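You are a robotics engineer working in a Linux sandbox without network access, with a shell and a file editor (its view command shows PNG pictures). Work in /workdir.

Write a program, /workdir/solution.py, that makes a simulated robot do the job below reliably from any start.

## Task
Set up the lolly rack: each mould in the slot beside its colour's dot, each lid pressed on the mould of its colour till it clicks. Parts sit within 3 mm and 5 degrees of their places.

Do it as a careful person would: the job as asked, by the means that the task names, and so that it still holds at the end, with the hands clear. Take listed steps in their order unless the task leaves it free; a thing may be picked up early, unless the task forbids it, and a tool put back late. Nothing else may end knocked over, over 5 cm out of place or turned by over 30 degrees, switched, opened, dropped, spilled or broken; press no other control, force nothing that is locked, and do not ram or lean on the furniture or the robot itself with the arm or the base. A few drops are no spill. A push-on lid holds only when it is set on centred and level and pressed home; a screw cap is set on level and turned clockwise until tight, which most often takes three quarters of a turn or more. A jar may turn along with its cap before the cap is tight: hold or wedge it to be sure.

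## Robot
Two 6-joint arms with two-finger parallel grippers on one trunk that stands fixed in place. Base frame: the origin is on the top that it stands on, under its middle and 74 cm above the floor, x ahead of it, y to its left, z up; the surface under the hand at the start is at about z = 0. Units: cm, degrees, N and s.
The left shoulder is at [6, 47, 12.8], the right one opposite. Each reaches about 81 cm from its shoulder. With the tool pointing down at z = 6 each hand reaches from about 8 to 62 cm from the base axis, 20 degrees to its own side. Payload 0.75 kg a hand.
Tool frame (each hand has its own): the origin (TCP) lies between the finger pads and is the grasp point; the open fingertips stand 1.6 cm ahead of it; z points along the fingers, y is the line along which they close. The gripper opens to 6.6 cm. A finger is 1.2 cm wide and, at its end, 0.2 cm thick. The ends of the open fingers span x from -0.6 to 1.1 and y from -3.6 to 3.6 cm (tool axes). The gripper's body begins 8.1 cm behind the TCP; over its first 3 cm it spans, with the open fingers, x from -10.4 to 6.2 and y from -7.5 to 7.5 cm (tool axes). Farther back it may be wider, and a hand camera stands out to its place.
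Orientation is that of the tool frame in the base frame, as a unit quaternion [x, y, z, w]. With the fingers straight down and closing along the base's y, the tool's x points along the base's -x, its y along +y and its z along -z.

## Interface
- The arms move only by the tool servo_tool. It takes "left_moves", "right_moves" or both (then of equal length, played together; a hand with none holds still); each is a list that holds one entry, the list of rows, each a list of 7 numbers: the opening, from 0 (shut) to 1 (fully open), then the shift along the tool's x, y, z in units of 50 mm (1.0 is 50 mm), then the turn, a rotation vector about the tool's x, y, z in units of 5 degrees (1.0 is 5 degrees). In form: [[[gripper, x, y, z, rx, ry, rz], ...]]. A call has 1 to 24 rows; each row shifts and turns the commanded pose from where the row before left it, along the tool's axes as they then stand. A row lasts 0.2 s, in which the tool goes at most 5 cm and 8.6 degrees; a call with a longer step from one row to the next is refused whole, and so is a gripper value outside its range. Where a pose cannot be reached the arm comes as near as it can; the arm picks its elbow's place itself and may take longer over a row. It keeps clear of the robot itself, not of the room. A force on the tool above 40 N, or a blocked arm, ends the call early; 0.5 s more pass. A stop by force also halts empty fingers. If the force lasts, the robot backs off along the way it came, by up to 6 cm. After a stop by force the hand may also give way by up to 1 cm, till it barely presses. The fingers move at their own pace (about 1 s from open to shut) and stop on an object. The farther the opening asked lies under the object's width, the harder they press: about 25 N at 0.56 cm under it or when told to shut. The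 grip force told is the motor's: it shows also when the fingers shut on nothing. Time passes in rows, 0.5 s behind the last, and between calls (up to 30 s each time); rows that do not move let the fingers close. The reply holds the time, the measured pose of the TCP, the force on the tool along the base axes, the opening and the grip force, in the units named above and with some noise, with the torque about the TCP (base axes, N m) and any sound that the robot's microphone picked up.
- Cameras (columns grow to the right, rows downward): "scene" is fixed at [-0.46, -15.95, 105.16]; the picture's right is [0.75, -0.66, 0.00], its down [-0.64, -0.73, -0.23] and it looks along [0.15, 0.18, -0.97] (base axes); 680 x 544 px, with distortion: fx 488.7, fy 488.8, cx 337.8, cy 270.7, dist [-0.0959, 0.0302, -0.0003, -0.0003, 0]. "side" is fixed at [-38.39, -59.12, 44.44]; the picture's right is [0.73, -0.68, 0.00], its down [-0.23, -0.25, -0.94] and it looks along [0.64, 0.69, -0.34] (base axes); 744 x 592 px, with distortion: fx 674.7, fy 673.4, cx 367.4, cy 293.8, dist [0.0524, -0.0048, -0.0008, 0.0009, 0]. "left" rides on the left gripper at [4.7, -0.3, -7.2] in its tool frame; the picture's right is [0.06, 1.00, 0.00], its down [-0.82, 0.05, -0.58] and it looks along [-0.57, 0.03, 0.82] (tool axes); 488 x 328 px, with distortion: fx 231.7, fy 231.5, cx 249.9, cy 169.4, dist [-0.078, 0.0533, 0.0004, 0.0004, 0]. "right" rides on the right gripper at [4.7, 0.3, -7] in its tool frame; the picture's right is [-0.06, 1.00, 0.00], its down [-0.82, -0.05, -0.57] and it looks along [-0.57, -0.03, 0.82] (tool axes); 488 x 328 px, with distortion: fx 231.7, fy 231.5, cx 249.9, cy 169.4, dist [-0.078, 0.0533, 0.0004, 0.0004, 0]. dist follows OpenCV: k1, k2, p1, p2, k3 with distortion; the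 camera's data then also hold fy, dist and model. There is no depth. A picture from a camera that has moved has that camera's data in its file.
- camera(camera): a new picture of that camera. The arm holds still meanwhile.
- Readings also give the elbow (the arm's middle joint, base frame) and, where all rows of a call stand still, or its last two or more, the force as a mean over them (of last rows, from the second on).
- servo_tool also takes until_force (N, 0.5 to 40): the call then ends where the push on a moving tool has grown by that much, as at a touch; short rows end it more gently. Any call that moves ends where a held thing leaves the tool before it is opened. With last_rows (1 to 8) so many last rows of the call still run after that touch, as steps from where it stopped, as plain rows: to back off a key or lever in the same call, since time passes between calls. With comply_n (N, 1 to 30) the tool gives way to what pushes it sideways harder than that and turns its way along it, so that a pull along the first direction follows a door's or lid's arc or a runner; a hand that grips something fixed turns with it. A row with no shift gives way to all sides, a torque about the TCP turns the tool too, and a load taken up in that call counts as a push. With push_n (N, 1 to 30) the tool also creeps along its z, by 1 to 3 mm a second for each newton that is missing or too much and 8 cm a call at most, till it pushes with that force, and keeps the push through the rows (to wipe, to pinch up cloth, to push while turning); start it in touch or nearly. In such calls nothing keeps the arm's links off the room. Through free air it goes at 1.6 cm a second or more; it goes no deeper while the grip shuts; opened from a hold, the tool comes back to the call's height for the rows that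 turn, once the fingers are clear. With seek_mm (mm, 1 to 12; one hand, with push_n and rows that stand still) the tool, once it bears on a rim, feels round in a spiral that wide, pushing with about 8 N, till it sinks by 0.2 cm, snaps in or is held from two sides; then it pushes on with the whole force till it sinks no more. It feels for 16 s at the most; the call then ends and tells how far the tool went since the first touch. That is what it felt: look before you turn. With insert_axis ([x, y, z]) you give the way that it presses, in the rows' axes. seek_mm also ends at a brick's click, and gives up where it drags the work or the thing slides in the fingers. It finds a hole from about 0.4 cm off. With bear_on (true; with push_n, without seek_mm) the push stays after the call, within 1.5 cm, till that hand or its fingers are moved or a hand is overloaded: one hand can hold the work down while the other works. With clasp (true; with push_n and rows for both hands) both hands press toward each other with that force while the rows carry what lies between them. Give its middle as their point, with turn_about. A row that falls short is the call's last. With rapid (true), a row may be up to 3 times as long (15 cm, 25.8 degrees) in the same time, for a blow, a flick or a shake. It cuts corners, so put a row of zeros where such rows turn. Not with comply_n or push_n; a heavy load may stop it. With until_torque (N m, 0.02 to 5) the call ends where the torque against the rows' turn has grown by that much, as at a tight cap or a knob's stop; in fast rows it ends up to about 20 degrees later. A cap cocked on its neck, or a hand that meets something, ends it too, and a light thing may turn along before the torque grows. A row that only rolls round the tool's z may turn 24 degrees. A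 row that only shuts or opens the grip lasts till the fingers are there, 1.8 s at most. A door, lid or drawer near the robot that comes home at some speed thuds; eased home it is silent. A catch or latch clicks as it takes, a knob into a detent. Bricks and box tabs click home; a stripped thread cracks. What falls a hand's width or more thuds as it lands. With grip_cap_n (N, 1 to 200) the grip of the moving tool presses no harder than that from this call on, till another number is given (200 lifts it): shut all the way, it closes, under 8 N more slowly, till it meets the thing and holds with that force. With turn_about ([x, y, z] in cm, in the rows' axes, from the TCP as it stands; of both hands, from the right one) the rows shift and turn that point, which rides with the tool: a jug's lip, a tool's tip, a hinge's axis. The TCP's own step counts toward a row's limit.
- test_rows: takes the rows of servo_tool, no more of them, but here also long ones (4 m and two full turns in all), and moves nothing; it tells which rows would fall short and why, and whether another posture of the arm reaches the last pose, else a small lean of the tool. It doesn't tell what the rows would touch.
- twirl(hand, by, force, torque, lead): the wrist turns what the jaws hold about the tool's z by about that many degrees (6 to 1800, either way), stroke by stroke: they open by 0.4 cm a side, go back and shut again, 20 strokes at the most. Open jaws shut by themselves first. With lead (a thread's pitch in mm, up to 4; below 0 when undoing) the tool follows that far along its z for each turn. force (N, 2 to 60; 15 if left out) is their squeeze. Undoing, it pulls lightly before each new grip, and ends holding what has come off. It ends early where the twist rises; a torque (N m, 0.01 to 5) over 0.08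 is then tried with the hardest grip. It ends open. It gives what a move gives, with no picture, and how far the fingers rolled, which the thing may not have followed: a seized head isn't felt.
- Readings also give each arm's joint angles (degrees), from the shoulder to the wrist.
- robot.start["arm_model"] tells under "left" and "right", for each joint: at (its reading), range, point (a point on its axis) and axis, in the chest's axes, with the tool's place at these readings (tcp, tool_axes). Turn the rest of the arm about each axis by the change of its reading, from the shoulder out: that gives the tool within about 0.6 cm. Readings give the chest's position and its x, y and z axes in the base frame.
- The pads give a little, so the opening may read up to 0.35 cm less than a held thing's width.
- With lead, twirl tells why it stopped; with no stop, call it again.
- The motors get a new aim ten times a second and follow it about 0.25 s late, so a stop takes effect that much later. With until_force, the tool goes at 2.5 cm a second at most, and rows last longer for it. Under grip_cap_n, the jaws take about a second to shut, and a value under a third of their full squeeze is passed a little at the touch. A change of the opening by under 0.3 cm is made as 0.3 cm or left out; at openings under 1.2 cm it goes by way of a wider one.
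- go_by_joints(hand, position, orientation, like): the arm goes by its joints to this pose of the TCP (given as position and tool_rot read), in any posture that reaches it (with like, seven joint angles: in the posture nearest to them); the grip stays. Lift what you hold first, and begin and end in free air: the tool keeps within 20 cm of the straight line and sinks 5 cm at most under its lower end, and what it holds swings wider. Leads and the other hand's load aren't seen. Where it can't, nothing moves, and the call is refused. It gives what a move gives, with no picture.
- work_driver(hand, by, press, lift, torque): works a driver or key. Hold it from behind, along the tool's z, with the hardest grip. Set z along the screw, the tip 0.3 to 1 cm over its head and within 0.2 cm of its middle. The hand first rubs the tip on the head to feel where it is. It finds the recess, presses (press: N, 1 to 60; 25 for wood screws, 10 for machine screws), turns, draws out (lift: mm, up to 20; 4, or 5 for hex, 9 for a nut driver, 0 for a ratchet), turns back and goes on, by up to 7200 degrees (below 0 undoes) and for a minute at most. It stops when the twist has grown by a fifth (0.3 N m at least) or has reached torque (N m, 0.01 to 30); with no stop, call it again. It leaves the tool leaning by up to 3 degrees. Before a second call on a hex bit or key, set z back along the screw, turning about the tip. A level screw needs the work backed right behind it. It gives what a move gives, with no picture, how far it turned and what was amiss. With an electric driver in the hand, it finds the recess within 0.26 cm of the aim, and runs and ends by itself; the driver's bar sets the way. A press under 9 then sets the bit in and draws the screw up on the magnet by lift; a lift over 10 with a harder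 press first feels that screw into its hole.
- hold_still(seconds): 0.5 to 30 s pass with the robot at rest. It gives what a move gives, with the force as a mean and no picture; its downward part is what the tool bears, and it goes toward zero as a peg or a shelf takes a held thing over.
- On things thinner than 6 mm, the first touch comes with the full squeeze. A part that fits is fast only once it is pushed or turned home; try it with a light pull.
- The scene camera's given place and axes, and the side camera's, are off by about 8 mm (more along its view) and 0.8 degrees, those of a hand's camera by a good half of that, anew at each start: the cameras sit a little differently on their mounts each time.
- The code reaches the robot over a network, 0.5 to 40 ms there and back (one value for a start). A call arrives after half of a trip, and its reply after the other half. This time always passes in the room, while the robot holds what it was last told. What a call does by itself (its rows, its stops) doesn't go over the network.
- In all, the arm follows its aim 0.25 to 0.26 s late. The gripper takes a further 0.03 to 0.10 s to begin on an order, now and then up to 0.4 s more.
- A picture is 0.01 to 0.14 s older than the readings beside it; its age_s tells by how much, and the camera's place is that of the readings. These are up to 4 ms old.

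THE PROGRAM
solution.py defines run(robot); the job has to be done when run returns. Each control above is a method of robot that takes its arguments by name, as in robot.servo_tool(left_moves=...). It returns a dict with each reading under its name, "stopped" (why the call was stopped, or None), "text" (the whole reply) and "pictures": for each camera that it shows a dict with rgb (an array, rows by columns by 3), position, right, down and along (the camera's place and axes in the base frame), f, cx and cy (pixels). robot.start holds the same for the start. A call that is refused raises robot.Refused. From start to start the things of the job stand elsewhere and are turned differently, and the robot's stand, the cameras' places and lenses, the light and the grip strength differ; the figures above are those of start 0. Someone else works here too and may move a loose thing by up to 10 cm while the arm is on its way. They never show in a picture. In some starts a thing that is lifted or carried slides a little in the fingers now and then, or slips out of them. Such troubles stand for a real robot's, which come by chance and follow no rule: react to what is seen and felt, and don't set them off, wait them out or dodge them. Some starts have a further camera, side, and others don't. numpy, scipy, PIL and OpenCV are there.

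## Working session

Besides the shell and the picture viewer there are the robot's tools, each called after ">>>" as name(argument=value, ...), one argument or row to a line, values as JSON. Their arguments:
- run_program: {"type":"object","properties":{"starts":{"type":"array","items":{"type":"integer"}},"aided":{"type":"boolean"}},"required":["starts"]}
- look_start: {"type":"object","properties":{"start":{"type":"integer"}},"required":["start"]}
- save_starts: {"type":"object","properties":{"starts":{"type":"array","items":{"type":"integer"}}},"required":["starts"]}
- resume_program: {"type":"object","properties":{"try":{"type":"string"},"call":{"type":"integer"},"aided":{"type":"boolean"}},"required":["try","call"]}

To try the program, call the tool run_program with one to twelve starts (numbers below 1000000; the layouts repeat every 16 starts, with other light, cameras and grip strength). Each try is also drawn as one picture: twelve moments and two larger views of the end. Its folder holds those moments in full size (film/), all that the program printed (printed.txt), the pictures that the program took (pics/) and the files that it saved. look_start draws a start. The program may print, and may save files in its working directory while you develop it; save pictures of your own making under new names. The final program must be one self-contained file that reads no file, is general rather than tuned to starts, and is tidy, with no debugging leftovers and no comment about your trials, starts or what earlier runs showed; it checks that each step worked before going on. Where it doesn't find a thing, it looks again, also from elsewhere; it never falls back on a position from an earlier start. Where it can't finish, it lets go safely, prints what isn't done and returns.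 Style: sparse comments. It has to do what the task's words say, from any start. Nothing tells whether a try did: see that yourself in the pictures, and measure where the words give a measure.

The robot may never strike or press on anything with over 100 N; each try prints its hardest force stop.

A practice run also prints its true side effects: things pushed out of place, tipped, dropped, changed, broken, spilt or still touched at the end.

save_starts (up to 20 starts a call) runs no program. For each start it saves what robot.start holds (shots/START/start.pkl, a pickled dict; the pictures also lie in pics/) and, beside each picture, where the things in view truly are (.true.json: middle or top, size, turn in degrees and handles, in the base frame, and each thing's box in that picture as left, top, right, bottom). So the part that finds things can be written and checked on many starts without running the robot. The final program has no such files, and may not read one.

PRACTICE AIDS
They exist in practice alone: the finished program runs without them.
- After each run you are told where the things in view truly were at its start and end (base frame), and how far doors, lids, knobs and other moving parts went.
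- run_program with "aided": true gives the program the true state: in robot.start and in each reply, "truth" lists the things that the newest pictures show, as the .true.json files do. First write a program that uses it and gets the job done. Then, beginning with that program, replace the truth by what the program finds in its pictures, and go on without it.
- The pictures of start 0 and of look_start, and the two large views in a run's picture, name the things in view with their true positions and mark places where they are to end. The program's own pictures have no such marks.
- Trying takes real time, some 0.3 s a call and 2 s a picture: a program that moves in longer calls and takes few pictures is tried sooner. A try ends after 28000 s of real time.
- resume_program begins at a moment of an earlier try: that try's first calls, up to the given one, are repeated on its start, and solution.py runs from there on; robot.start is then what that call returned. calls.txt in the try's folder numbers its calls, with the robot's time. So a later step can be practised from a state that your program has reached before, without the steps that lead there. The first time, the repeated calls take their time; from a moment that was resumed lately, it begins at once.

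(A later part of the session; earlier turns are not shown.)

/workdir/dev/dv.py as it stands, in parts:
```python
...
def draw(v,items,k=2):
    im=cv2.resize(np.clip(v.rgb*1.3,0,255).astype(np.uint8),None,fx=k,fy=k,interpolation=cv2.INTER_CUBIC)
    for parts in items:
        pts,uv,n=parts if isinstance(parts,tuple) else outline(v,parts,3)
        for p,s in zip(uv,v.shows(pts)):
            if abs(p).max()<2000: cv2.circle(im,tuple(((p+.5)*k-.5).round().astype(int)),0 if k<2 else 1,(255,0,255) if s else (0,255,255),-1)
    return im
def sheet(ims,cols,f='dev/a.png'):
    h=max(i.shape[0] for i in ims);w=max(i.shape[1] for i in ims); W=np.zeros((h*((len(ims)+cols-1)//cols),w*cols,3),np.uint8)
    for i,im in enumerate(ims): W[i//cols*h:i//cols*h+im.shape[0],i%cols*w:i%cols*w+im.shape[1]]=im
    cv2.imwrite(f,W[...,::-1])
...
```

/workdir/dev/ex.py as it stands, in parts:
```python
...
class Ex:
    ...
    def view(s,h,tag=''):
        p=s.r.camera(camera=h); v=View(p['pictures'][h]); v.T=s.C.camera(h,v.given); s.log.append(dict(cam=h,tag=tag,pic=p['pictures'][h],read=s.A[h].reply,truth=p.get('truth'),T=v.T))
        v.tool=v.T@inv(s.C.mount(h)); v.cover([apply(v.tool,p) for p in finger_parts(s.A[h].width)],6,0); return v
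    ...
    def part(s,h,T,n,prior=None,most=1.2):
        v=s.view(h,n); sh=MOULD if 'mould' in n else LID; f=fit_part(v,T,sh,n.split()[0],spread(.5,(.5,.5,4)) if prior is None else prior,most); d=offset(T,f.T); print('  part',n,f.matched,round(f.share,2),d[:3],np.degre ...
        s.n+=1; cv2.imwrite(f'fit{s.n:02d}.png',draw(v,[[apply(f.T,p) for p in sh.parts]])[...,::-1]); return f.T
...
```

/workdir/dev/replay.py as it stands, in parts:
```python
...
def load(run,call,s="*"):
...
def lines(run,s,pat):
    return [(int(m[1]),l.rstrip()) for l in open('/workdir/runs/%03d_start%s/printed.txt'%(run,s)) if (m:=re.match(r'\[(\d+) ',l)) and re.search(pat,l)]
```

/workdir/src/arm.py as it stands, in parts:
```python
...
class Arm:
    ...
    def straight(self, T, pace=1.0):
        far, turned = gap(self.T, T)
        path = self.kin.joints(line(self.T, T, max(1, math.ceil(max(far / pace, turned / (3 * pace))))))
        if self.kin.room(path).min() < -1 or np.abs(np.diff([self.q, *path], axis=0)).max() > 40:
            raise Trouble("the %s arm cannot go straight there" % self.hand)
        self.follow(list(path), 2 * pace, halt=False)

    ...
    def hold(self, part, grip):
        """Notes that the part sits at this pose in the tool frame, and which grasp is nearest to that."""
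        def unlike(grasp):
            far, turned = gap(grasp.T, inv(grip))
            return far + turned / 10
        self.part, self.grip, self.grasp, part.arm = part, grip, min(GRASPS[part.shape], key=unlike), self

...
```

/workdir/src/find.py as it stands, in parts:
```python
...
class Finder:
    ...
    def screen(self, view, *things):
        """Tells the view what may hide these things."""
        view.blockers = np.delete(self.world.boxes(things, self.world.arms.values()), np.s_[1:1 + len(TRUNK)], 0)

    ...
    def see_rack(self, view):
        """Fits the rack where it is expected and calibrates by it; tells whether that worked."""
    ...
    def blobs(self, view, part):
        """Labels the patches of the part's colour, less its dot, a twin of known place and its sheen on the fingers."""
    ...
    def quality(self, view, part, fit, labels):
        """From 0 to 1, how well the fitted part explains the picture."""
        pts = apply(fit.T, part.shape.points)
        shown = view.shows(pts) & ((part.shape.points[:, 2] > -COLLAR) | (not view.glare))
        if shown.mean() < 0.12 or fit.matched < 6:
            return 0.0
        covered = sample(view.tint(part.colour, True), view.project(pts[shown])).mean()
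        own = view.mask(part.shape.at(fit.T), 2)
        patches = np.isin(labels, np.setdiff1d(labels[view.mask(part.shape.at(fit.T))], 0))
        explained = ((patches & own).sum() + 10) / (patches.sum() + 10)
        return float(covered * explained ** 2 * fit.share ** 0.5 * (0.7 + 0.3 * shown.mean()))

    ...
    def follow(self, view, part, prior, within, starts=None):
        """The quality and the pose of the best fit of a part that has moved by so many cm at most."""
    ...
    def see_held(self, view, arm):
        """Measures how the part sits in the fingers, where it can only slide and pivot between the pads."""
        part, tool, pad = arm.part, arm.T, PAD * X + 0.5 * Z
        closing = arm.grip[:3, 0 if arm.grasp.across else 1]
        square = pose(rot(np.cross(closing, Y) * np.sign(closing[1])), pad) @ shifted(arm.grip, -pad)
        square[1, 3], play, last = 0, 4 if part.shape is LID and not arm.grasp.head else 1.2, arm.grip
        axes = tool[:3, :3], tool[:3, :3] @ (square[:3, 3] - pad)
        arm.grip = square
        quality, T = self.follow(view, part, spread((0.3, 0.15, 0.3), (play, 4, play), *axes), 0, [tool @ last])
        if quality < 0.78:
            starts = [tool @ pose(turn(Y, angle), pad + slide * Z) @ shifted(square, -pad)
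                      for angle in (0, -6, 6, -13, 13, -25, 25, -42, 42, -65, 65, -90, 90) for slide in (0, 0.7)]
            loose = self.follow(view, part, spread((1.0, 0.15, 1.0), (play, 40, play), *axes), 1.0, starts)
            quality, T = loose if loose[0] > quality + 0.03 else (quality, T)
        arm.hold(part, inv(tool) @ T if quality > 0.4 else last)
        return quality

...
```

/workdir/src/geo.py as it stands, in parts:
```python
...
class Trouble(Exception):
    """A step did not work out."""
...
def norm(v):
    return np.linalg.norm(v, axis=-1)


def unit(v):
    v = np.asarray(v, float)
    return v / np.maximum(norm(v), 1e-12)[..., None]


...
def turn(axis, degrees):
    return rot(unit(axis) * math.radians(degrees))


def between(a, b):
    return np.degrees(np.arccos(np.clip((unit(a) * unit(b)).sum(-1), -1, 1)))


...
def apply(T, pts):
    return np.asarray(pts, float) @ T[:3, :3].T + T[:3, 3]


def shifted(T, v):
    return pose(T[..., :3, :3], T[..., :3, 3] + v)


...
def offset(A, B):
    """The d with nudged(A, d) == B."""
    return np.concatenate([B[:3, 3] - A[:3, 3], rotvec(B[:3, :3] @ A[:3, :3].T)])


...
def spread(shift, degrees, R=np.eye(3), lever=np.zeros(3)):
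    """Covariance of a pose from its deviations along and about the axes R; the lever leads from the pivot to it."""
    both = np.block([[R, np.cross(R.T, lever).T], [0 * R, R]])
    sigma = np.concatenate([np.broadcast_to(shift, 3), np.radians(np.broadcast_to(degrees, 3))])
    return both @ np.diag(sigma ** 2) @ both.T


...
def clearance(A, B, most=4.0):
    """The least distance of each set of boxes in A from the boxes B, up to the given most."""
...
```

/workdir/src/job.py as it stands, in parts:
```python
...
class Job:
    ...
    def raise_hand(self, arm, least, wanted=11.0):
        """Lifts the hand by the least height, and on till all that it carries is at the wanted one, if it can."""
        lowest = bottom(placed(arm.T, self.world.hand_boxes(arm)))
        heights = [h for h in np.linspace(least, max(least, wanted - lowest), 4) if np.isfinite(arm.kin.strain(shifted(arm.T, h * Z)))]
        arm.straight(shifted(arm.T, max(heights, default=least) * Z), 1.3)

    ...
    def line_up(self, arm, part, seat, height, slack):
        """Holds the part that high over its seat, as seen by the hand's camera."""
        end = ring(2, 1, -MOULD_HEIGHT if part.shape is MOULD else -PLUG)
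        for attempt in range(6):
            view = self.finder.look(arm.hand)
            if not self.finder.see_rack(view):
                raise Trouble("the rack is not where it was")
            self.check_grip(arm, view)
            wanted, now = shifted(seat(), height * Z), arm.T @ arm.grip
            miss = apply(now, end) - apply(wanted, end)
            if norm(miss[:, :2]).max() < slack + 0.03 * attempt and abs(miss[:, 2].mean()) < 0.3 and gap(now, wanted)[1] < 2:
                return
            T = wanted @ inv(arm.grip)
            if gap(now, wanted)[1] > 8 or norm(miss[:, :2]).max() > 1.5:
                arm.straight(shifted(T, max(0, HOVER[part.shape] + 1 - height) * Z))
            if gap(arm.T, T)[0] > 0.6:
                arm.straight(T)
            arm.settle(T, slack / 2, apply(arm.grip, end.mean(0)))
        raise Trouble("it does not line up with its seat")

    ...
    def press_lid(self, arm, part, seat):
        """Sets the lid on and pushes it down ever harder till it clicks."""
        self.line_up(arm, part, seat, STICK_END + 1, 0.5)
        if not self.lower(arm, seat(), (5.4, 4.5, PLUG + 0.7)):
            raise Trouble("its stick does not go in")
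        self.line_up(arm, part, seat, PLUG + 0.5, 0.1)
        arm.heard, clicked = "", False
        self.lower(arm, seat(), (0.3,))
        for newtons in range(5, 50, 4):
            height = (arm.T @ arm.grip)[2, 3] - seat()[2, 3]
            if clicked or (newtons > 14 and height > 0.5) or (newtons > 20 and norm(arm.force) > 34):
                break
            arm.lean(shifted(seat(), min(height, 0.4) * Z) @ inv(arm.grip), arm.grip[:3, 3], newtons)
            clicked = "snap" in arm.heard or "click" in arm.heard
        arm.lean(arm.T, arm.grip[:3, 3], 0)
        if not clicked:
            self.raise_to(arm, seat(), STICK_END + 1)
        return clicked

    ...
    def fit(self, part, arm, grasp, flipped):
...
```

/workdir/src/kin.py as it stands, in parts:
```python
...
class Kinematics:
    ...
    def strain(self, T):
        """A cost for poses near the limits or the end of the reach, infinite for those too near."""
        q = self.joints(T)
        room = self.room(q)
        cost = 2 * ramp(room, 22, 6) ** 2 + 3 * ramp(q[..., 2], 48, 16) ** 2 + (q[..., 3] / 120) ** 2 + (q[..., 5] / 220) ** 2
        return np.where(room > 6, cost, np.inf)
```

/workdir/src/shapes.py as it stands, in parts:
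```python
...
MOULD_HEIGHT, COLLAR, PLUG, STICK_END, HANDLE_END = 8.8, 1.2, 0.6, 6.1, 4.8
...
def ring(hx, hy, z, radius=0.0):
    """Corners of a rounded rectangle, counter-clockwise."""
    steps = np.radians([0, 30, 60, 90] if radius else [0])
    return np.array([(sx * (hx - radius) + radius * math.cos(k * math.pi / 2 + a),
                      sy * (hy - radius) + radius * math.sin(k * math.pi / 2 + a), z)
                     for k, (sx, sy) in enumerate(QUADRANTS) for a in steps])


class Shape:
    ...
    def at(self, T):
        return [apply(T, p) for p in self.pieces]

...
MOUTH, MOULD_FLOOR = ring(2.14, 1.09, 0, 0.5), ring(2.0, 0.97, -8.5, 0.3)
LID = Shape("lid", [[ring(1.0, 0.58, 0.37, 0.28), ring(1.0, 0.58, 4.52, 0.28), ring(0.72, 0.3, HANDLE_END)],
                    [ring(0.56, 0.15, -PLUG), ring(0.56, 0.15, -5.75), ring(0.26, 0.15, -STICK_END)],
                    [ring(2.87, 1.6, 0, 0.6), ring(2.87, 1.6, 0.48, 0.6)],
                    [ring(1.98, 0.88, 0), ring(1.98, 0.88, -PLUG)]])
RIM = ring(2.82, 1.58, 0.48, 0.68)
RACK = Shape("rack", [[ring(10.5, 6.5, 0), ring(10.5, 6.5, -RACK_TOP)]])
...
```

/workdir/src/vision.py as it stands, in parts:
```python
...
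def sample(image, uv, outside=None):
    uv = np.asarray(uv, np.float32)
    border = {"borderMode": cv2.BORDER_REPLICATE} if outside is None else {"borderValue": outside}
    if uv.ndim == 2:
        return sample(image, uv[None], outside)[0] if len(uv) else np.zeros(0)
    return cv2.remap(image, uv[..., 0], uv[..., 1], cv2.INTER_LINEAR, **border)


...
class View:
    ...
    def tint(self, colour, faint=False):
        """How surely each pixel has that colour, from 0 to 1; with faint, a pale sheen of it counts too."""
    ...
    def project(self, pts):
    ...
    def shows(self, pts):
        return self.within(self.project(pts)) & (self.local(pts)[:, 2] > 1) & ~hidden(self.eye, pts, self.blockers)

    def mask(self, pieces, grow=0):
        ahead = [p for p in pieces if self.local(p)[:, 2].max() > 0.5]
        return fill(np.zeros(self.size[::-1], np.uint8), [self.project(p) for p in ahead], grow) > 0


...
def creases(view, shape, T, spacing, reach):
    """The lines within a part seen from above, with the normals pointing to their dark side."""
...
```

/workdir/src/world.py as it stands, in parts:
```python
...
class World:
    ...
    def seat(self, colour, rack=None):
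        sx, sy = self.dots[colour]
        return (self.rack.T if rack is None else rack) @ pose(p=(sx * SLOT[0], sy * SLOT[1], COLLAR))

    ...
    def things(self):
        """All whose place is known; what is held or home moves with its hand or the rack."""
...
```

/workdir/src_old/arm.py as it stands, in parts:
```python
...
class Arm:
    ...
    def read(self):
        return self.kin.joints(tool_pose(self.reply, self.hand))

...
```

```bash
cd /workdir; python3 - <<'E'
def sub(f,a,b):
    s=open(f).read(); assert s.count(a)==1,(f,a,s.count(a)); open(f,'w').write(s.replace(a,b))
sub('src/find.py','''        part, tool, pad = arm.part, arm.T, PAD * X + 0.5 * Z
''','''        part, tool, pad = arm.part, arm.T, PAD * X + 0.5 * Z
        view.glare = any(clearance(part.boxes, t.boxes, 12) < 12 for t in self.world.things() if t.shape in (RACK, LEAFLET))
''')
E
cat > dev/ih10.py <<'E'
from replay import *
def deg(d): return np.r_[d[:3],np.degrees(d[3:])]
for s in (0,3):
    last=None; prev=None
    for c,l in lines(14,s,'held .* H'):
        J,W,v=load(14,c,s); a=W.arms[v.name]; p=a.part
        if prev is None or prev[0]!=(str(p),a.hand) or c-prev[1]>40: last=None
        prev=(str(p),a.hand),c
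        if last is not None: a.hold(p,last)
        W.things(); J.finder.see_rack(v); W.things()
        h=p.T[2,3]-W.seat(p.colour)[2,3]; far=norm(p.T[:2,3]-W.seat(p.colour)[:2,3])
        v.glare=far<15
        q0,T=J.finder.follow(v,p,spread(0.03,0.3),0)
        g=a.grip.copy(); q=J.finder.see_held(v,a)
        print(s,c,p,a.hand[0],'h %.1f far %.0f'%(h,far),'q0 %.2f q %.2f'%(q0,q),deg(offset(g,a.grip)),'vs',deg(offset(inv(a.grasp.T),a.grip))[[0,2,4]],l[l.find('tilt'):])
        if h>3 or far>3 or last is None: last=a.grip.copy()
E
python3 dev/ih10.py > /tmp/ih10.txt; wc -l /tmp/ih10.txt; awk 'NR<=110' /tmp/ih10.txt
```

```text
167 /tmp/ih10.txt
0 45 blue mould l h 10.2 far 30 q0 0.82 q 0.83 [-0.05 -0.1   0.08 -0.58 -0.03  0.34] vs [-0.07  0.06  0.2 ] tilt 1
0 47 blue mould l h 9.5 far 0 q0 0.63 q 0.63 [-0.02  0.01  0.02  0.08 -0.19  0.14] vs [-0.08  0.09  0.01] tilt 0
0 56 blue mould l h 7.9 far 0 q0 0.59 q 0.65 [-0.    0.01  0.32  0.86  0.29 -0.06] vs [-0.09  0.4   0.3 ] tilt 1
0 64 blue mould l h 7.9 far 0 q0 0.65 q 0.65 [-0.   -0.   -0.01 -0.03  0.06  0.01] vs [-0.09  0.39  0.36] tilt 1
0 91 green mould l h 10.2 far 28 q0 0.80 q 0.64 [-0.06  0.18  0.1   1.31 -0.17 -0.23] vs [ 0.03  0.16 -0.4 ] tilt 1
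0 93 green mould l h 11.4 far 0 q0 0.64 q 0.64 [ 0.    0.    0.01  0.22 -0.01 -0.19] vs [ 0.03  0.17 -0.41] tilt 1
0 98 green mould l h 8.2 far 0 q0 0.65 q 0.65 [-0.01  0.    0.01 -0.18 -0.07  0.05] vs [ 0.03  0.17 -0.48] tilt 1
0 106 green mould l h 7.9 far 0 q0 0.63 q 0.64 [-0.    0.   -0.   -0.02  0.13  0.18] vs [ 0.02  0.17 -0.35] tilt 1
0 114 green mould l h 7.6 far 0 q0 0.63 q 0.63 [ 0.    0.   -0.    0.02 -0.06 -0.01] vs [ 0.03  0.17 -0.41] tilt 1
0 122 green mould l h 7.7 far 0 q0 0.67 q 0.66 [ 0.    0.   -0.   -0.07  0.01 -0.1 ] vs [ 0.03  0.17 -0.4 ] tilt 1
0 130 green mould l h 7.7 far 0 q0 0.66 q 0.66 [ 0.01 -0.   -0.01  0.05  0.09 -0.07] vs [ 0.03  0.16 -0.31] tilt 1
0 142 green mould l h 10.7 far 0 q0 0.65 q 0.65 [-0.    0.    0.02 -0.07 -0.27  0.18] vs [ 0.03  0.17 -0.58] tilt 0
0 151 green mould l h 7.9 far 0 q0 0.64 q 0.63 [ 0.   -0.   -0.   -0.21  0.13  0.14] vs [ 0.03  0.17 -0.45] tilt 1
0 177 yellow mould l h 10.1 far 17 q0 0.83 q 0.65 [-0.04  0.03  0.12 -0.1  -0.05 -0.17] vs [-0.19  0.22 -0.1 ] tilt 0
0 179 yellow mould l h 10.5 far 0 q0 0.65 q 0.66 [-0.01  0.01  0.02  0.03 -0.03  0.1 ] vs [-0.19  0.23 -0.14] tilt 0
0 184 yellow mould l h 8.1 far 0 q0 0.62 q 0.62 [ 0.01  0.   -0.01  0.05  0.02  0.09] vs [-0.19  0.23 -0.11] tilt 0
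0 187 yellow mould l h 8.4 far 0 q0 0.63 q 0.63 [-0.01 -0.    0.02 -0.05  0.04 -0.06] vs [-0.19  0.25 -0.07] tilt 1
0 195 yellow mould l h 8.1 far 0 q0 0.61 q 0.61 [ 0.01  0.   -0.01  0.02 -0.06  0.02] vs [-0.19  0.24 -0.14] tilt 1
0 222 red mould l h 10.3 far 37 q0 0.65 q 0.89 [-0.44  0.19  0.26 -0.05  4.76 -0.42] vs [-0.2   0.1  -3.73] tilt 1
0 224 red mould l h 10.6 far 0 q0 0.46 q 0.65 [ 0.09 -0.02  0.6  -0.44 -0.53  0.07] vs [-0.18  0.71  2.74] tilt 1
0 233 red mould l h 7.8 far 0 q0 0.64 q 0.64 [-0.01 -0.    0.01 -0.1  -0.15  0.05] vs [-0.19  0.72  2.59] tilt 0
0 276 blue lid l h 10.8 far 13 q0 0.84 q 0.84 [-0.14  0.06 -0.14 -0.21 -1.87 -0.21] vs [-0.19 -0.15 -1.49] tilt 30
0 279 blue lid l h 7.8 far 0 q0 0.76 q 0.88 [ 0.08 -0.    0.31 -0.36 -0.18  0.05] vs [-0.11  0.16 -1.67] tilt 1
0 283 blue lid l h 1.3 far 0 q0 0.84 q 0.85 [-0.03 -0.01  0.09  0.48  0.56  0.14] vs [-0.14  0.25 -1.11] tilt 1
0 291 blue lid l h 1.1 far 0 q0 0.84 q 0.85 [-0.02 -0.01  0.09  0.69  0.64  0.25] vs [-0.13  0.25 -1.03] tilt 3
0 294 blue lid l h 1.2 far 0 q0 0.83 q 0.86 [-0.01 -0.01  0.06  0.57  0.92  0.3 ] vs [-0.12  0.22 -0.76] tilt 5
0 302 blue lid l h 1.4 far 1 q0 0.84 q 0.84 [ 0.   -0.01  0.06  0.58  1.26  0.41] vs [-0.11  0.22 -0.41] tilt 8
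0 308 blue lid l h 1.1 far 0 q0 0.81 q 0.82 [-0.02 -0.01  0.1   0.5   1.11  0.18] vs [-0.13  0.26 -0.56] tilt 1
0 350 green lid l h 11.6 far 13 q0 0.84 q 0.85 [-0.11 -0.01 -0.01  0.07 -2.3   0.15] vs [-0.1  -0.08 -1.78] tilt 58
0 353 green lid l h 9.5 far 0 q0 0.81 q 0.84 [-0.02  0.01 -0.04  0.01 -1.47 -0.38] vs [-0.12 -0.12 -3.24] tilt 1
0 355 green lid l h 7.0 far 0 q0 0.88 q 0.84 [ 0.21 -0.01  0.    0.33  3.13  0.41] vs [ 0.09 -0.12 -0.11] tilt 1
0 364 green lid l h 8.0 far 0 q0 0.55 q 0.90 [-0.18 -0.03  1.05  0.53 -6.69  0.83] vs [0.23 0.91 0.19] tilt 2
0 372 green lid l h 6.4 far 0 q0 0.89 q 0.90 [-0.01  0.    0.03 -0.04  0.25 -0.03] vs [0.22 0.94 0.44] tilt 2
0 374 green lid l h 7.5 far 0 q0 0.91 q 0.91 [ 0.01 -0.   -0.01  0.01  0.01 -0.22] vs [0.23 0.93 0.45] tilt 0
0 375 green lid l h 7.5 far 0 q0 0.90 q 0.90 [-0.   -0.   -0.    0.01 -0.09  0.02] vs [0.23 0.93 0.36] tilt 0
0 376 green lid l h 7.5 far 0 q0 0.91 q 0.91 [ 0.01 -0.    0.   -0.03  0.26  0.13] vs [0.24 0.93 0.62] tilt 0
0 377 green lid l h 7.5 far 0 q0 0.90 q 0.90 [-0.01  0.    0.    0.03 -0.12 -0.13] vs [0.23 0.93 0.5 ] tilt 0
0 414 yellow lid l h 7.9 far 20 q0 0.85 q 0.87 [-0.14 -0.07 -0.    0.09 -2.65  0.41] vs [-0.1  -0.07 -2.62] tilt 65
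0 418 yellow lid l h 12.3 far 0 q0 0.83 q 0.84 [ 0.    0.01  0.05 -0.06  0.41  0.69] vs [-0.1  -0.02 -2.21] tilt 1
0 420 yellow lid l h 7.2 far 0 q0 0.85 q 0.84 [ 0.01  0.01 -0.02 -0.15  0.3   0.03] vs [-0.09 -0.03 -1.91] tilt 0
0 424 yellow lid l h 1.3 far 0 q0 0.81 q 0.83 [-0.   -0.    0.01  0.16  0.11 -0.78] vs [-0.09 -0.02 -1.8 ] tilt 1
0 428 yellow lid l h 1.1 far 0 q0 0.79 q 0.82 [ 0.01  0.02  0.1  -0.12  1.99 -1.  ] vs [-0.08  0.07  0.09] tilt 2
0 461 red lid r h 7.6 far 33 q0 0.82 q 0.89 [-0.14 -0.12  0.05  0.15 -3.07 -0.73] vs [-0.2   0.03 -2.25] tilt 0
0 463 red lid r h 10.8 far 0 q0 0.82 q 0.79 [-0.01 -0.01  0.03 -0.03  0.12  0.22] vs [-0.21  0.05 -2.13] tilt 0
0 466 red lid r h 7.4 far 1 q0 0.85 q 0.86 [-0.05 -0.   -0.08 -0.18 -1.79 -0.38] vs [ 0.05 -0.08  3.09] tilt 0
0 468 red lid r h 7.8 far 0 q0 0.86 q 0.86 [-0.    0.   -0.   -0.03  0.14  0.  ] vs [ 0.05 -0.08  3.22] tilt 0
0 471 red lid r h 7.5 far 0 q0 0.87 q 0.86 [-0.    0.    0.   -0.04  0.08 -0.03] vs [ 0.05 -0.08  3.3 ] tilt 0
0 472 red lid r h 7.5 far 0 q0 0.86 q 0.87 [-0.01 -0.   -0.01  0.01 -0.4   0.11] vs [ 0.04 -0.09  2.9 ] tilt 0
0 473 red lid r h 7.5 far 0 q0 0.86 q 0.86 [ 0.    0.   -0.   -0.04  0.01 -0.08] vs [ 0.04 -0.1   2.91] tilt 0
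0 479 red lid r h 10.6 far 0 q0 0.76 q 0.84 [ 0.2  -0.02  0.35  0.41  0.94  0.18] vs [-0.07  0.31 -3.15] tilt 1
0 481 red lid r h 7.1 far 0 q0 0.42 q 0.88 [ 0.12  0.01  0.6  -0.2  -1.96 -0.46] vs [0.36 0.85 1.89] tilt 3
0 483 red lid r h 7.8 far 0 q0 0.86 q 0.85 [ 0.01 -0.    0.01 -0.02  0.29  0.12] vs [0.37 0.86 2.18] tilt 0
0 484 red lid r h 7.8 far 0 q0 0.85 q 0.85 [-0.    0.   -0.01 -0.06 -0.04 -0.03] vs [0.37 0.85 2.14] tilt 0
0 487 red lid r h 7.5 far 0 q0 0.86 q 0.85 [-0.   -0.   -0.01  0.02 -0.12  0.06] vs [0.36 0.84 2.02] tilt 0
0 488 red lid r h 7.5 far 0 q0 0.86 q 0.86 [ 0.01  0.   -0.01  0.06 -0.12 -0.03] vs [0.37 0.83 1.9 ] tilt 0
0 492 red lid r h 7.5 far 1 q0 0.82 q 0.82 [-0.02  0.    0.02 -0.12  0.08 -0.08] vs [0.35 0.85 1.98] tilt 0
0 495 red lid r h 7.1 far 0 q0 0.86 q 0.83 [ 0.03 -0.   -0.03  0.13  0.15  0.05] vs [0.39 0.82 2.13] tilt 0
0 499 red lid r h 1.5 far 0 q0 0.87 q 0.88 [-0.03 -0.    0.1  -0.    0.62  0.03] vs [0.36 0.92 2.75] tilt 0
0 507 red lid r h 1.5 far 1 q0 0.84 q 0.84 [-0.04  0.    0.07 -0.16  0.15 -0.41] vs [0.35 0.89 2.28] tilt 4
0 515 red lid r h 1.3 far 0 q0 0.85 q 0.86 [-0.03 -0.    0.1  -0.14  0.65 -0.16] vs [0.36 0.92 2.78] tilt 1
0 523 red lid r h 1.4 far 0 q0 0.86 q 0.86 [-0.02 -0.    0.09 -0.13  0.59 -0.21] vs [0.36 0.91 2.72] tilt 0
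0 580 green lid r h 8.8 far 15 q0 0.84 q 0.86 [-0.14 -0.04 -0.01 -0.94 -2.58  0.48] vs [-0.31 -0.02 -2.23] tilt 52
0 583 green lid r h 13.4 far 0 q0 0.89 q 0.89 [-0.   -0.02 -0.04  0.5  -0.68 -0.58] vs [-0.31 -0.06 -2.9 ] tilt 1
0 586 green lid r h 7.4 far 0 q0 0.90 q 0.90 [-0.01 -0.   -0.03 -0.01 -0.74  0.09] vs [-0.   -0.07  3.36] tilt 0
0 590 green lid r h 1.5 far 0 q0 0.89 q 0.91 [-0.01 -0.01  0.11  0.32  1.47  0.34] vs [-0.33  0.03 -2.18] tilt 0
0 598 green lid r h 1.3 far 0 q0 0.88 q 0.90 [-0.   -0.01  0.08  0.43  1.11  0.28] vs [-0.32 -0.01 -2.54] tilt 5
3 48 blue mould l h 10.5 far 34 q0 0.83 q 0.83 [-0.05  0.09  0.07  0.79 -0.03  0.11] vs [-0.04  0.08 -0.1 ] tilt 1
3 50 blue mould l h 9.6 far 0 q0 0.63 q 0.64 [-0.03  0.01  0.05  0.1  -0.17 -0.05] vs [-0.07  0.13 -0.27] tilt 0
3 59 blue mould l h 8.3 far 0 q0 0.64 q 0.64 [-0.01 -0.01  0.   -0.05  0.04  0.03] vs [-0.08  0.13 -0.23] tilt 0
3 67 blue mould l h 8.1 far 0 q0 0.64 q 0.64 [-0.   -0.    0.01 -0.1  -0.03  0.06] vs [-0.08  0.13 -0.26] tilt 0
3 90 green mould l h 10.5 far 17 q0 0.82 q 0.65 [-0.05  0.02  0.15  0.28 -0.09  0.27] vs [-0.12  0.17  0.03] tilt 0
3 92 green mould l h 10.7 far 0 q0 0.63 q 0.63 [-0.    0.    0.    0.02  0.03 -0.01] vs [-0.12  0.17  0.05] tilt 0
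3 94 green mould l h 8.1 far 0 q0 0.65 q 0.65 [-0.   -0.    0.   -0.01 -0.08  0.02] vs [-0.12  0.17 -0.03] tilt 0
3 117 yellow mould l h 10.2 far 24 q0 0.80 q 0.65 [-0.06  0.04  0.15  0.35 -0.25 -0.12] vs [ 0.01  0.09 -0.24] tilt 0
3 119 yellow mould l h 10.5 far 0 q0 0.63 q 0.64 [-0.    0.    0.   -0.05  0.04  0.18] vs [ 0.    0.09 -0.2 ] tilt 1
3 125 yellow mould l h 8.1 far 0 q0 0.63 q 0.63 [-0.01  0.    0.01  0.01  0.04 -0.02] vs [-0.    0.1  -0.16] tilt 1
3 147 red mould l h 10.4 far 26 q0 0.82 q 0.76 [-0.08 -0.01  0.14 -0.2   0.43  0.06] vs [0.   0.01 0.19] tilt 0
3 149 red mould l h 10.5 far 0 q0 0.56 q 0.69 [-0.06  0.03  0.15  0.44 -5.35  0.08] vs [-0.13  0.16  1.84] tilt 0
3 156 red mould l h 8.0 far 0 q0 0.68 q 0.66 [ 0.02 -0.01 -0.03 -0.    0.19 -0.02] vs [-0.11  0.12  2.03] tilt 5
3 160 red mould l h 8.3 far 0 q0 0.60 q 0.72 [-0.07 -0.01 -0.05 -0.23  4.1   0.38] vs [-0.11  0.08 -0.87] tilt 8
3 165 red mould l h 8.0 far 0 q0 0.65 q 0.64 [ 0.01  0.   -0.01 -0.21  0.63 -0.16] vs [-0.09  0.07 -0.24] tilt 4
3 173 red mould l h 8.2 far 0 q0 0.65 q 0.66 [-0.01  0.    0.02 -0.19 -0.04 -0.04] vs [-0.11  0.09 -0.28] tilt 4
3 177 red mould l h 8.0 far 0 q0 0.66 q 0.69 [ 0.01 -0.   -0.01  0.36  0.12  0.18] vs [-0.1   0.08 -0.16] tilt 3
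3 179 red mould l h 8.2 far 0 q0 0.66 q 0.66 [-0.01 -0.    0.02 -0.39 -0.05 -0.22] vs [-0.12  0.1  -0.21] tilt 2
3 194 red mould l h 10.6 far 0 q0 0.51 q 0.70 [-0.09 -0.01 -0.08 -0.46  6.31  0.18] vs [-0.13  0.01 -0.9 ] tilt 8
3 202 red mould l h 8.0 far 0 q0 0.69 q 0.68 [ 0.   -0.01 -0.02  0.05  0.14 -0.03] vs [-0.13 -0.01 -0.77] tilt 1
3 205 red mould l h 8.1 far 0 q0 0.68 q 0.67 [ 0.    0.01 -0.   -0.09  0.02 -0.04] vs [-0.13 -0.01 -0.74] tilt 3
3 231 red mould l h 10.1 far 41 q0 0.18 q 0.45 [-2.17  0.28  0.29  0.23 17.2  -0.8 ] vs [-2.16  0.25  2.46] tilt 0
3 233 red mould l h 10.3 far 2 q0 0.41 q 0.39 [0. 0. 0. 0. 0. 0.] vs [-2.16  0.25  2.46] tilt 1
3 236 red mould l h 7.6 far 2 q0 0.42 q 0.42 [ 0.1  -0.02 -0.09 -0.79 -0.72 -0.23] vs [-2.05  0.16  1.74] tilt 0
3 262 blue lid r h 7.6 far 32 q0 0.84 q 0.90 [-0.14 -0.02 -0.03 -0.44 -2.73 -0.27] vs [ 0.08  0.06 -2.53] tilt 0
3 264 blue lid r h 8.0 far 0 q0 0.87 q 0.87 [0.03 0.   0.02 0.15 0.89 0.16] vs [ 0.1   0.08 -1.64] tilt 1
3 266 blue lid r h 6.8 far 0 q0 0.85 q 0.86 [ 0.02  0.    0.01  0.02  0.08 -0.03] vs [ 0.12  0.09 -1.56] tilt 0
3 268 blue lid r h 7.0 far 0 q0 0.89 q 0.88 [-0.    0.    0.06 -0.2   0.54  0.14] vs [ 0.12  0.16 -1.02] tilt 1
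3 270 blue lid r h 7.4 far 0 q0 0.86 q 0.87 [-0.    0.   -0.04  0.13 -0.71 -0.08] vs [ 0.11  0.11 -1.73] tilt 0
3 274 blue lid r h 0.8 far 0 q0 0.89 q 0.89 [-0.   -0.    0.    0.1  -0.24 -0.04] vs [ 0.11  0.12 -1.97] tilt 0
3 282 blue lid r h 1.4 far 1 q0 0.91 q 0.91 [ 0.01  0.    0.01  0.    0.16 -0.06] vs [ 0.12  0.12 -1.57] tilt 2
3 290 blue lid r h 1.2 far 0 q0 0.88 q 0.88 [ 0.01  0.    0.01  0.05  0.18 -0.1 ] vs [ 0.12  0.12 -1.54] tilt 1
3 298 blue lid r h 1.6 far 1 q0 0.91 q 0.91 [0.01 0.   0.   0.09 0.04 0.  ] vs [ 0.12  0.11 -1.69] tilt 2
3 300 blue lid r h 1.3 far 0 q0 0.89 q 0.89 [ 0.01  0.01  0.    0.07  0.13 -0.09] vs [ 0.12  0.12 -1.6 ] tilt 2
3 308 blue lid r h 1.2 far 1 q0 0.89 q 0.88 [0.01 0.01 0.01 0.   0.37 0.01] vs [ 0.12  0.13 -1.36] tilt 3
3 320 blue lid r h 7.7 far 0 q0 0.87 q 0.87 [ 0.01  0.01 -0.    0.08 -0.21 -0.02] vs [ 0.12  0.11 -1.94] tilt 2
3 322 blue lid r h 7.0 far 0 q0 0.85 q 0.85 [ 0.01  0.    0.02  0.06  0.57 -0.06] vs [ 0.13  0.12 -1.37] tilt 0
3 326 blue lid r h 0.6 far 0 q0 0.88 q 0.88 [-0.01 -0.01 -0.01  0.11 -0.33  0.15] vs [ 0.12  0.12 -1.7 ] tilt 1
3 334 blue lid r h 1.2 far 0 q0 0.89 q 0.90 [-0.   -0.   -0.01 -0.01 -0.08  0.16] vs [ 0.13  0.12 -1.44] tilt 1
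3 342 blue lid r h 1.2 far 0 q0 0.90 q 0.90 [-0.   -0.   -0.01 -0.01 -0.15  0.09] vs [ 0.12  0.12 -1.51] tilt 1
3 350 blue lid r h 1.1 far 0 q0 0.88 q 0.88 [-0.    0.   -0.01  0.01 -0.34 -0.01] vs [ 0.12  0.11 -1.71] tilt 1
3 396 green lid l h 11.5 far 24 q0 0.90 q 0.92 [-0.1  -0.02 -0.01 -0.25 -1.95  0.41] vs [-0.08  0.15 -1.83] tilt 58
3 399 green lid l h 12.6 far 0 q0 0.84 q 0.84 [-0.01 -0.01  0.03  0.35 -0.3  -0.25] vs [-0.09  0.17 -2.14] tilt 1
3 401 green lid l h 7.0 far 0 q0 0.85 q 0.86 [ 0.01 -0.    0.01  0.2   0.35 -0.01] vs [-0.08  0.19 -1.79] tilt 0
```

```bash
cd /workdir; cat > dev/ih11.py <<'E'
from replay import *
import vision
def deg(d): return np.r_[d[:3],np.degrees(d[3:])]
F=[]
for s in (0,3):
    for c,l in lines(14,s,'held .* lid.* H.*tilt')[::2]:
        J,W,v=load(14,c,s); a=W.arms[v.name]; p=a.part
        if not a.grasp.across: F.append((J,W,v,a,p,int(l.split()[-1]),a.grip.copy(),s,c))
pickle.dump([(f[7],f[8]) for f in F],open('/tmp/fr.pkl','wb'))
def go():
    out=[]
    for J,W,v,a,p,tt,g,s,c in F:
        a.hold(p,g); W.things(); q=J.finder.see_held(v,a); out.append((a.T,a.grip.copy(),tt,q))
    res=[]
    for b in np.arange(-4,4.1,0.25):
        e=[between(T[:3,:3]@turn(Y,b)@g[:3,2],Z)-tt for T,g,tt,q in out]; res.append((np.mean(np.square(e))**.5,b))
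    print(len(out),'best rms %.2f at bias %.2f'%min(res),'rms0 %.2f'%res[16][0],'q %.3f'%np.mean([o[3] for o in out]),flush=True)
    return out
out=go()
for hx,top,ch in ((1.0,0.85,4.52),(1.1,0.85,4.52),(1.0,0.6,4.3),(0.9,0.6,4.52)):
    LID.pieces[0]=np.vstack([ring(hx, .58, .37, 0.28), ring(hx, .58, ch, 0.28), ring(top, .3, HANDLE_END)]); print(hx,top,ch,end=' '); go()
J,W,v,a,p,tt,g,s,c=[f for f in F if f[7]==3 and f[8]>=396][0]
E
python3 dev/ih11.py; python3 - <<'E'
import sys; sys.path[:0]=['/workdir/dev']
from replay import *
ims=[]
for s,c in ((3,262),(3,396),(3,452),(0,463)):
    J,W,v=load(14,c,s); a=W.arms[v.name]; p=a.part; J.finder.see_held(v,a); W.things(); J.finder.screen(v,p)
    im=draw(v,[p.shape.at(p.T),tuple(creases(v,LID,p.T,3,2))],4); ims.append(im[100:950,780:1300])
sheet(ims,4,'/workdir/dev/a.png')
E
```

```text
62 best rms 1.58 at bias 1.50 rms0 1.95 q 0.843
1.0 0.85 4.52 62 best rms 1.37 at bias 3.25 rms0 2.99 q 0.842
1.1 0.85 4.52 62 best rms 1.46 at bias 4.00 rms0 4.12 q 0.804
1.0 0.6 4.3 62 best rms 1.74 at bias -0.25 rms0 1.77 q 0.830
0.9 0.6 4.52 62 best rms 1.75 at bias -1.75 rms0 2.09 q 0.817
```

View /workdir/dev/a.png

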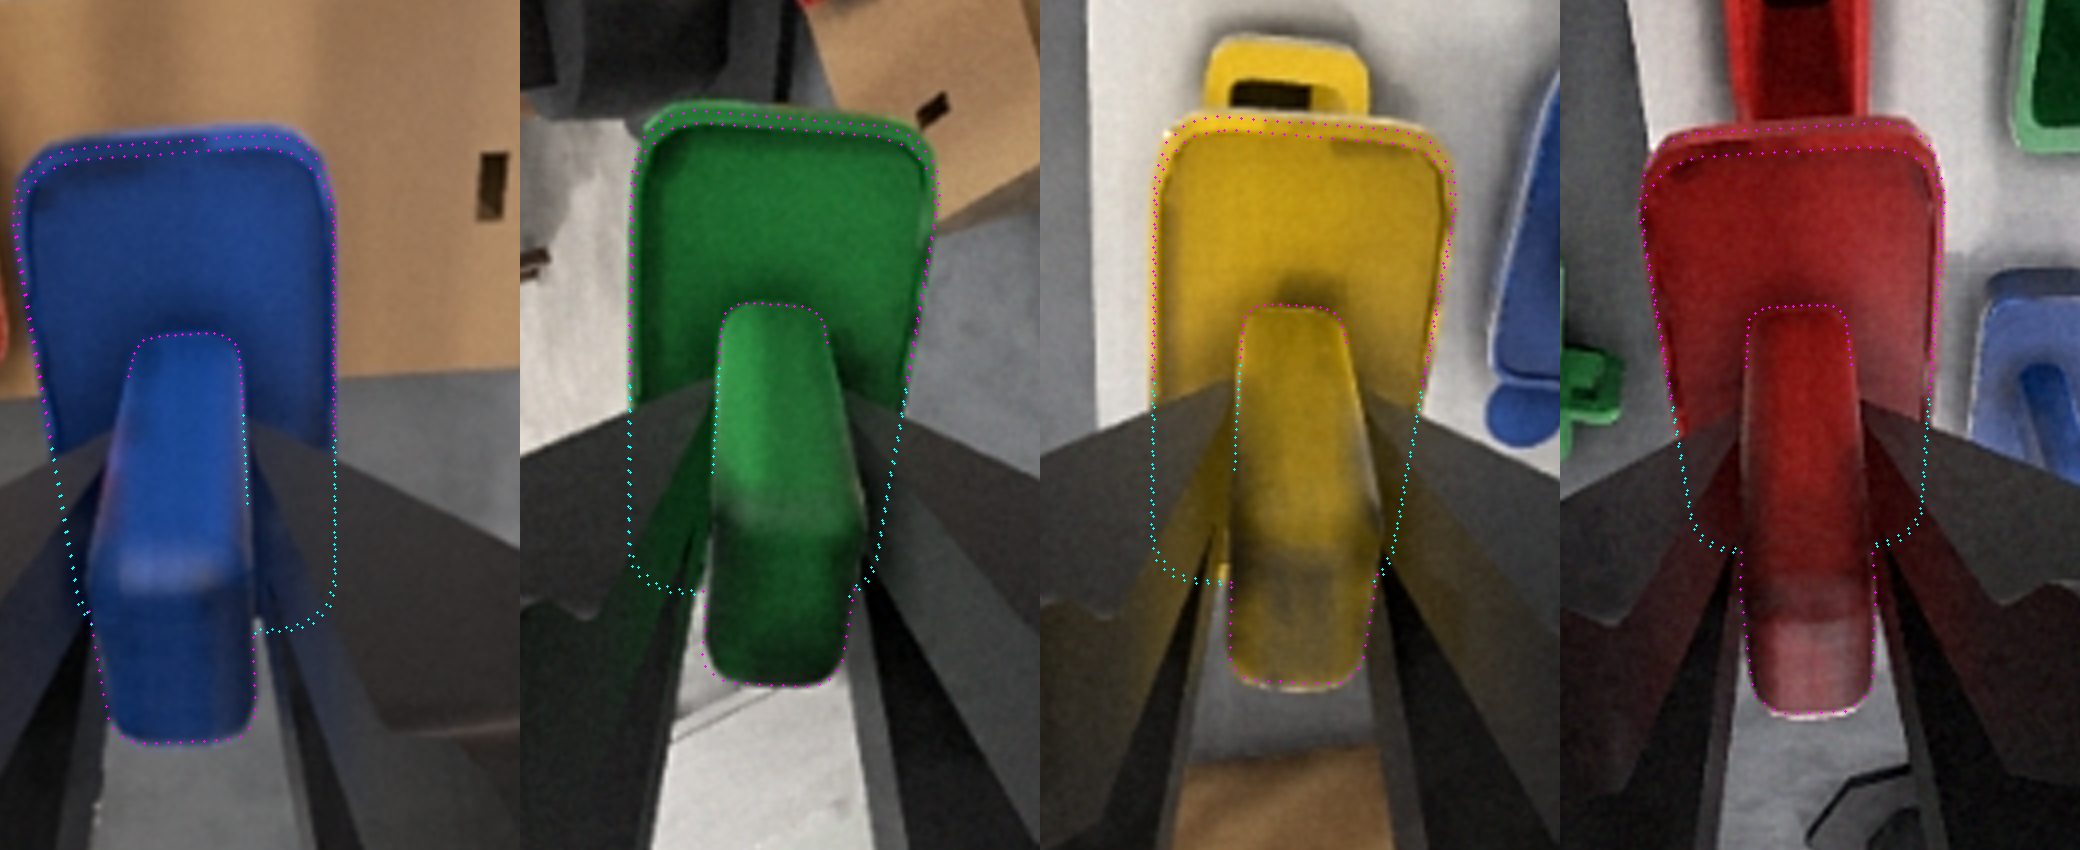

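```bash
cd /workdir; python3 - <<'E'
s=open('dev/ih11.py').read()
i=s.index('out=go()')
s=s[:i]+'''for r in ((2.76,1.5,.48,.6),(2.72,1.48,.48,.55),(2.72,1.45,.48,.5),(2.68,1.45,.48,.5),(2.72,1.52,.48,.6)):
    vision.RIM=ring(*r); print(r,end=' '); go()
'''
open('dev/ih11.py','w').write(s)
E
python3 dev/ih11.py
```

```text
(2.76, 1.5, 0.48, 0.6) 62 best rms 1.20 at bias 2.50 rms0 2.52 q 0.783
(2.72, 1.48, 0.48, 0.55) 62 best rms 1.58 at bias 2.25 rms0 2.57 q 0.746
(2.72, 1.45, 0.48, 0.5) 62 best rms 1.54 at bias 2.25 rms0 2.53 q 0.730
(2.68, 1.45, 0.48, 0.5) 62 best rms 2.20 at bias 1.50 rms0 2.52 q 0.702
(2.72, 1.52, 0.48, 0.6) 62 best rms 1.82 at bias 2.50 rms0 2.86 q 0.785
```

```bash
cd /workdir; python3 - <<'E'
s=open('dev/ih11.py').read()
i=s.index('for r in')
s=s[:i]+'''k=int(sys.argv[1])
for rx,hz,top in list(itertools.product((2.72,2.77),(0.25,0.37),(0.72,0.55)))[k::2]:
    vision.RIM=ring(rx,1.57,.48,.65); LID.pieces[0]=np.vstack([ring(1, .58, hz, 0.28), ring(1, .58, 4.52-(.72-top), 0.28), ring(top, .3, HANDLE_END)])
    print(rx,hz,top,end=' '); go()
'''
open('dev/ih11.py','w').write(s)
E
(python3 dev/ih11.py 0 & python3 dev/ih11.py 1; wait) 2>&1 | sort
```

```text
2.72 0.25 0.55 62 best rms 1.90 at bias -1.00 rms0 2.04 q 0.776
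2.72 0.25 0.72 62 best rms 1.66 at bias 1.25 rms0 1.92 q 0.797
2.72 0.37 0.55 62 best rms 1.62 at bias -1.00 rms0 1.75 q 0.775
2.72 0.37 0.72 62 best rms 1.62 at bias 1.25 rms0 1.96 q 0.807
2.77 0.25 0.55 62 best rms 1.74 at bias 0.25 rms0 1.74 q 0.791
2.77 0.25 0.72 62 best rms 1.35 at bias 2.00 rms0 2.08 q 0.820
2.77 0.37 0.55 62 best rms 1.47 at bias -0.75 rms0 1.54 q 0.812
2.77 0.37 0.72 62 best rms 1.42 at bias 1.75 rms0 1.99 q 0.839
```

```bash
cd /workdir; python3 - <<'E'
def sub(f,a,b):
    s=open(f).read(); assert s.count(a)==1,(f,a,s.count(a)); open(f,'w').write(s.replace(a,b))
sub('src/shapes.py','RIM = ring(2.82, 1.58, 0.48, 0.68)','RIM = ring(2.77, 1.57, 0.48, 0.65)')
sub('src/shapes.py','ring(1.0, 0.58, 4.52, 0.28), ring(0.72, 0.3, HANDLE_END)','ring(1.0, 0.58, 4.47, 0.28), ring(0.67, 0.3, HANDLE_END)')
E
cat > dev/ih12.py <<'E'
from replay import *
for s,c in ((0,45),(0,47),(0,56),(0,93),(0,179),(0,224),(3,50),(3,94),(3,119),(3,149),(3,156),(3,202),(3,233),(3,264),(3,274),(0,420)):
    J,W,v=load(14,c,s); a=W.arms[v.name]; p=a.part; W.things(); J.finder.see_rack(v); J.finder.see_held(v,a); W.things()
    J.finder.screen(v,p); labels=J.finder.blobs(v,p); o=[]
    for gl in (False,True):
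        v.glare=gl; fit=Fit([v],p.shape,p.colour,p.T,spread(.03,.3),(3,2,2))
        pts = apply(fit.T, p.shape.points)
        shown = v.shows(pts) & ((p.shape.points[:, 2] > -COLLAR) | (not v.glare))
        covered = sample(v.tint(p.colour, True), v.project(pts[shown])).mean()
        own = v.mask(p.shape.at(fit.T), 2)
        patches = np.isin(labels, np.setdiff1d(labels[v.mask(p.shape.at(fit.T))], 0))
        o.append('cov %.2f expl %.2f share %.2f shown %.2f q %.2f'%(covered,((patches & own).sum() + 10) / (patches.sum() + 10),fit.share,shown.mean(),J.finder.quality(v,p,fit,labels)))
    print(s,c,p,' | '.join(o))
E
python3 dev/ih12.py
```

```text
0 45 blue mould cov 1.00 expl 1.00 share 0.69 shown 1.00 q 0.83 | cov 1.00 expl 1.00 share 0.68 shown 0.28 q 0.65
0 47 blue mould cov 0.97 expl 1.00 share 0.66 shown 1.00 q 0.79 | cov 1.00 expl 1.00 share 0.64 shown 0.28 q 0.63
0 56 blue mould cov 0.97 expl 1.00 share 0.68 shown 1.00 q 0.80 | cov 1.00 expl 1.00 share 0.69 shown 0.28 q 0.65
0 93 green mould cov 0.89 expl 1.00 share 0.63 shown 1.00 q 0.71 | cov 0.99 expl 1.00 share 0.69 shown 0.28 q 0.64
0 179 yellow mould cov 0.98 expl 1.00 share 0.72 shown 1.00 q 0.83 | cov 1.00 expl 1.00 share 0.70 shown 0.28 q 0.65
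0 224 red mould cov 0.88 expl 1.00 share 0.69 shown 1.00 q 0.73 | cov 1.00 expl 1.00 share 0.69 shown 0.28 q 0.65
3 50 blue mould cov 0.95 expl 1.00 share 0.66 shown 1.00 q 0.77 | cov 0.99 expl 1.00 share 0.68 shown 0.28 q 0.64
3 94 green mould cov 0.93 expl 1.00 share 0.73 shown 1.00 q 0.79 | cov 0.98 expl 1.00 share 0.73 shown 0.28 q 0.65
3 119 yellow mould cov 0.97 expl 1.00 share 0.69 shown 1.00 q 0.80 | cov 1.00 expl 1.00 share 0.67 shown 0.28 q 0.64
3 149 red mould cov 0.96 expl 1.00 share 0.71 shown 1.00 q 0.81 | cov 1.00 expl 1.00 share 0.79 shown 0.28 q 0.70
3 156 red mould cov 1.00 expl 1.00 share 0.72 shown 1.00 q 0.84 | cov 1.00 expl 1.00 share 0.74 shown 0.28 q 0.67
3 202 red mould cov 0.98 expl 1.00 share 0.69 shown 1.00 q 0.81 | cov 1.00 expl 1.00 share 0.78 shown 0.28 q 0.69
3 233 red mould cov 0.97 expl 1.00 share 0.68 shown 1.00 q 0.80 | cov 1.00 expl 1.00 share 0.68 shown 0.28 q 0.65
3 264 blue lid cov 1.00 expl 1.00 share 0.86 shown 0.90 q 0.90 | cov 1.00 expl 1.00 share 0.86 shown 0.76 q 0.86
3 274 blue lid cov 1.00 expl 1.00 share 0.90 shown 0.76 q 0.88 | cov 1.00 expl 1.00 share 0.90 shown 0.76 q 0.88
0 420 yellow lid cov 1.00 expl 1.00 share 0.80 shown 0.86 q 0.86 | cov 1.00 expl 1.00 share 0.80 shown 0.73 q 0.82
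```

```bash
cd /workdir; python3 - <<'E'
def sub(f,a,b):
    s=open(f).read(); assert s.count(a)==1,(f,a,s.count(a)); open(f,'w').write(s.replace(a,b))
sub('src/find.py','''        shown = view.shows(pts) & ((part.shape.points[:, 2] > -COLLAR) | (not view.glare))
        if shown.mean() < 0.12 or fit.matched < 6:
            return 0.0
        covered = sample(view.tint(part.colour, True), view.project(pts[shown])).mean()''',
'''        shown = view.shows(pts)
        telling = shown & ((part.shape.points[:, 2] > -COLLAR) | (not view.glare))
        if telling.mean() < 0.12 or fit.matched < 6:
            return 0.0
        covered = sample(view.tint(part.colour, True), view.project(pts[telling])).mean()''')
sub('src/find.py','if quality < 0.78:','if quality < 0.76:')
sub('src/job.py','''            if not self.finder.see_rack(view):
                raise Trouble("the rack is not where it was")''','''            if not self.finder.see_rack(view) and height > 3:
                raise Trouble("the rack is not where it was")''')
sub('src/job.py','''            if norm(miss[:, :2]).max() < slack + 0.03 * attempt and abs(miss[:, 2].mean()) < 0.3 and gap(now, wanted)[1] < 2:
                return''','''            allowed = slack * (1 + 0.3 * attempt)
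            if norm(miss[:, :2]).max() < allowed and abs(miss[:, 2].mean()) < 0.15 + 2 * allowed and gap(now, wanted)[1] < 1.5 + 8 * allowed:
                return''')
sub('src/job.py','self.line_up(arm, part, seat, STICK_END + 1, 0.5)','self.line_up(arm, part, seat, STICK_END + 1, 0.35)')
sub('src/job.py','self.line_up(arm, part, seat, PLUG + 0.5, 0.1)','self.line_up(arm, part, seat, PLUG + 0.6, 0.14)')
sub('src/job.py','''        heights = [h for h in np.linspace(least, max(least, wanted - lowest), 4) if np.isfinite(arm.kin.strain(shifted(arm.T, h * Z)))]
        arm.straight(shifted(arm.T, max(heights, default=least) * Z), 1.3)''','''        ends = shifted(arm.T, np.outer(np.linspace(max(least, wanted - lowest), least, 4), Z))
        wrist = apply(ends[-1], -arm.kin.hand * Z) - arm.kin.shoulder
        beyond = max(0, norm(wrist) + 0.3 - arm.kin.upper - arm.kin.fore)
        arm.straight(next(iter(ends[np.isfinite(arm.kin.strain(ends))]), shifted(ends[-1], -beyond * unit(wrist))), 1.3)''')
E
grep -n "def raise_hand" -A9 src/job.py
```

```text
136:    def raise_hand(self, arm, least, wanted=11.0):
137-        """Lifts the hand by the least height, and on till all that it carries is at the wanted one, if it can."""
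138-        lowest = bottom(placed(arm.T, self.world.hand_boxes(arm)))
139-        ends = shifted(arm.T, np.outer(np.linspace(max(least, wanted - lowest), least, 4), Z))
140-        wrist = apply(ends[-1], -arm.kin.hand * Z) - arm.kin.shoulder
141-        beyond = max(0, norm(wrist) + 0.3 - arm.kin.upper - arm.kin.fore)
142-        arm.straight(next(iter(ends[np.isfinite(arm.kin.strain(ends))]), shifted(ends[-1], -beyond * unit(wrist))), 1.3)
143-
144-    def release(self, arm):
145-        arm.set_jaws(arm.grasp.opening)
```

```bash
cd /workdir; python3 - <<'E'
def sub(f,a,b):
    s=open(f).read(); assert s.count(a)==1,(f,a,s.count(a)); open(f,'w').write(s.replace(a,b))
sub('src/job.py','''        wrist = apply(ends[-1], -arm.kin.hand * Z) - arm.kin.shoulder
        beyond = max(0, norm(wrist) + 0.3 - arm.kin.upper - arm.kin.fore)
        arm.straight(next(iter(ends[np.isfinite(arm.kin.strain(ends))]), shifted(ends[-1], -beyond * unit(wrist))), 1.3)''','''        arm.straight(next(iter(ends[arm.kin.strain(ends) < 4]), ends[-1]), 1.3)''')
E
python3 -c "
import sys; sys.path[:0]=['/workdir/src','/workdir/dev']
import harness"; cat solution.py
```

```text
import sys; sys.path[:0]=['/workdir/src','/workdir/dev']
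from harness import run
```

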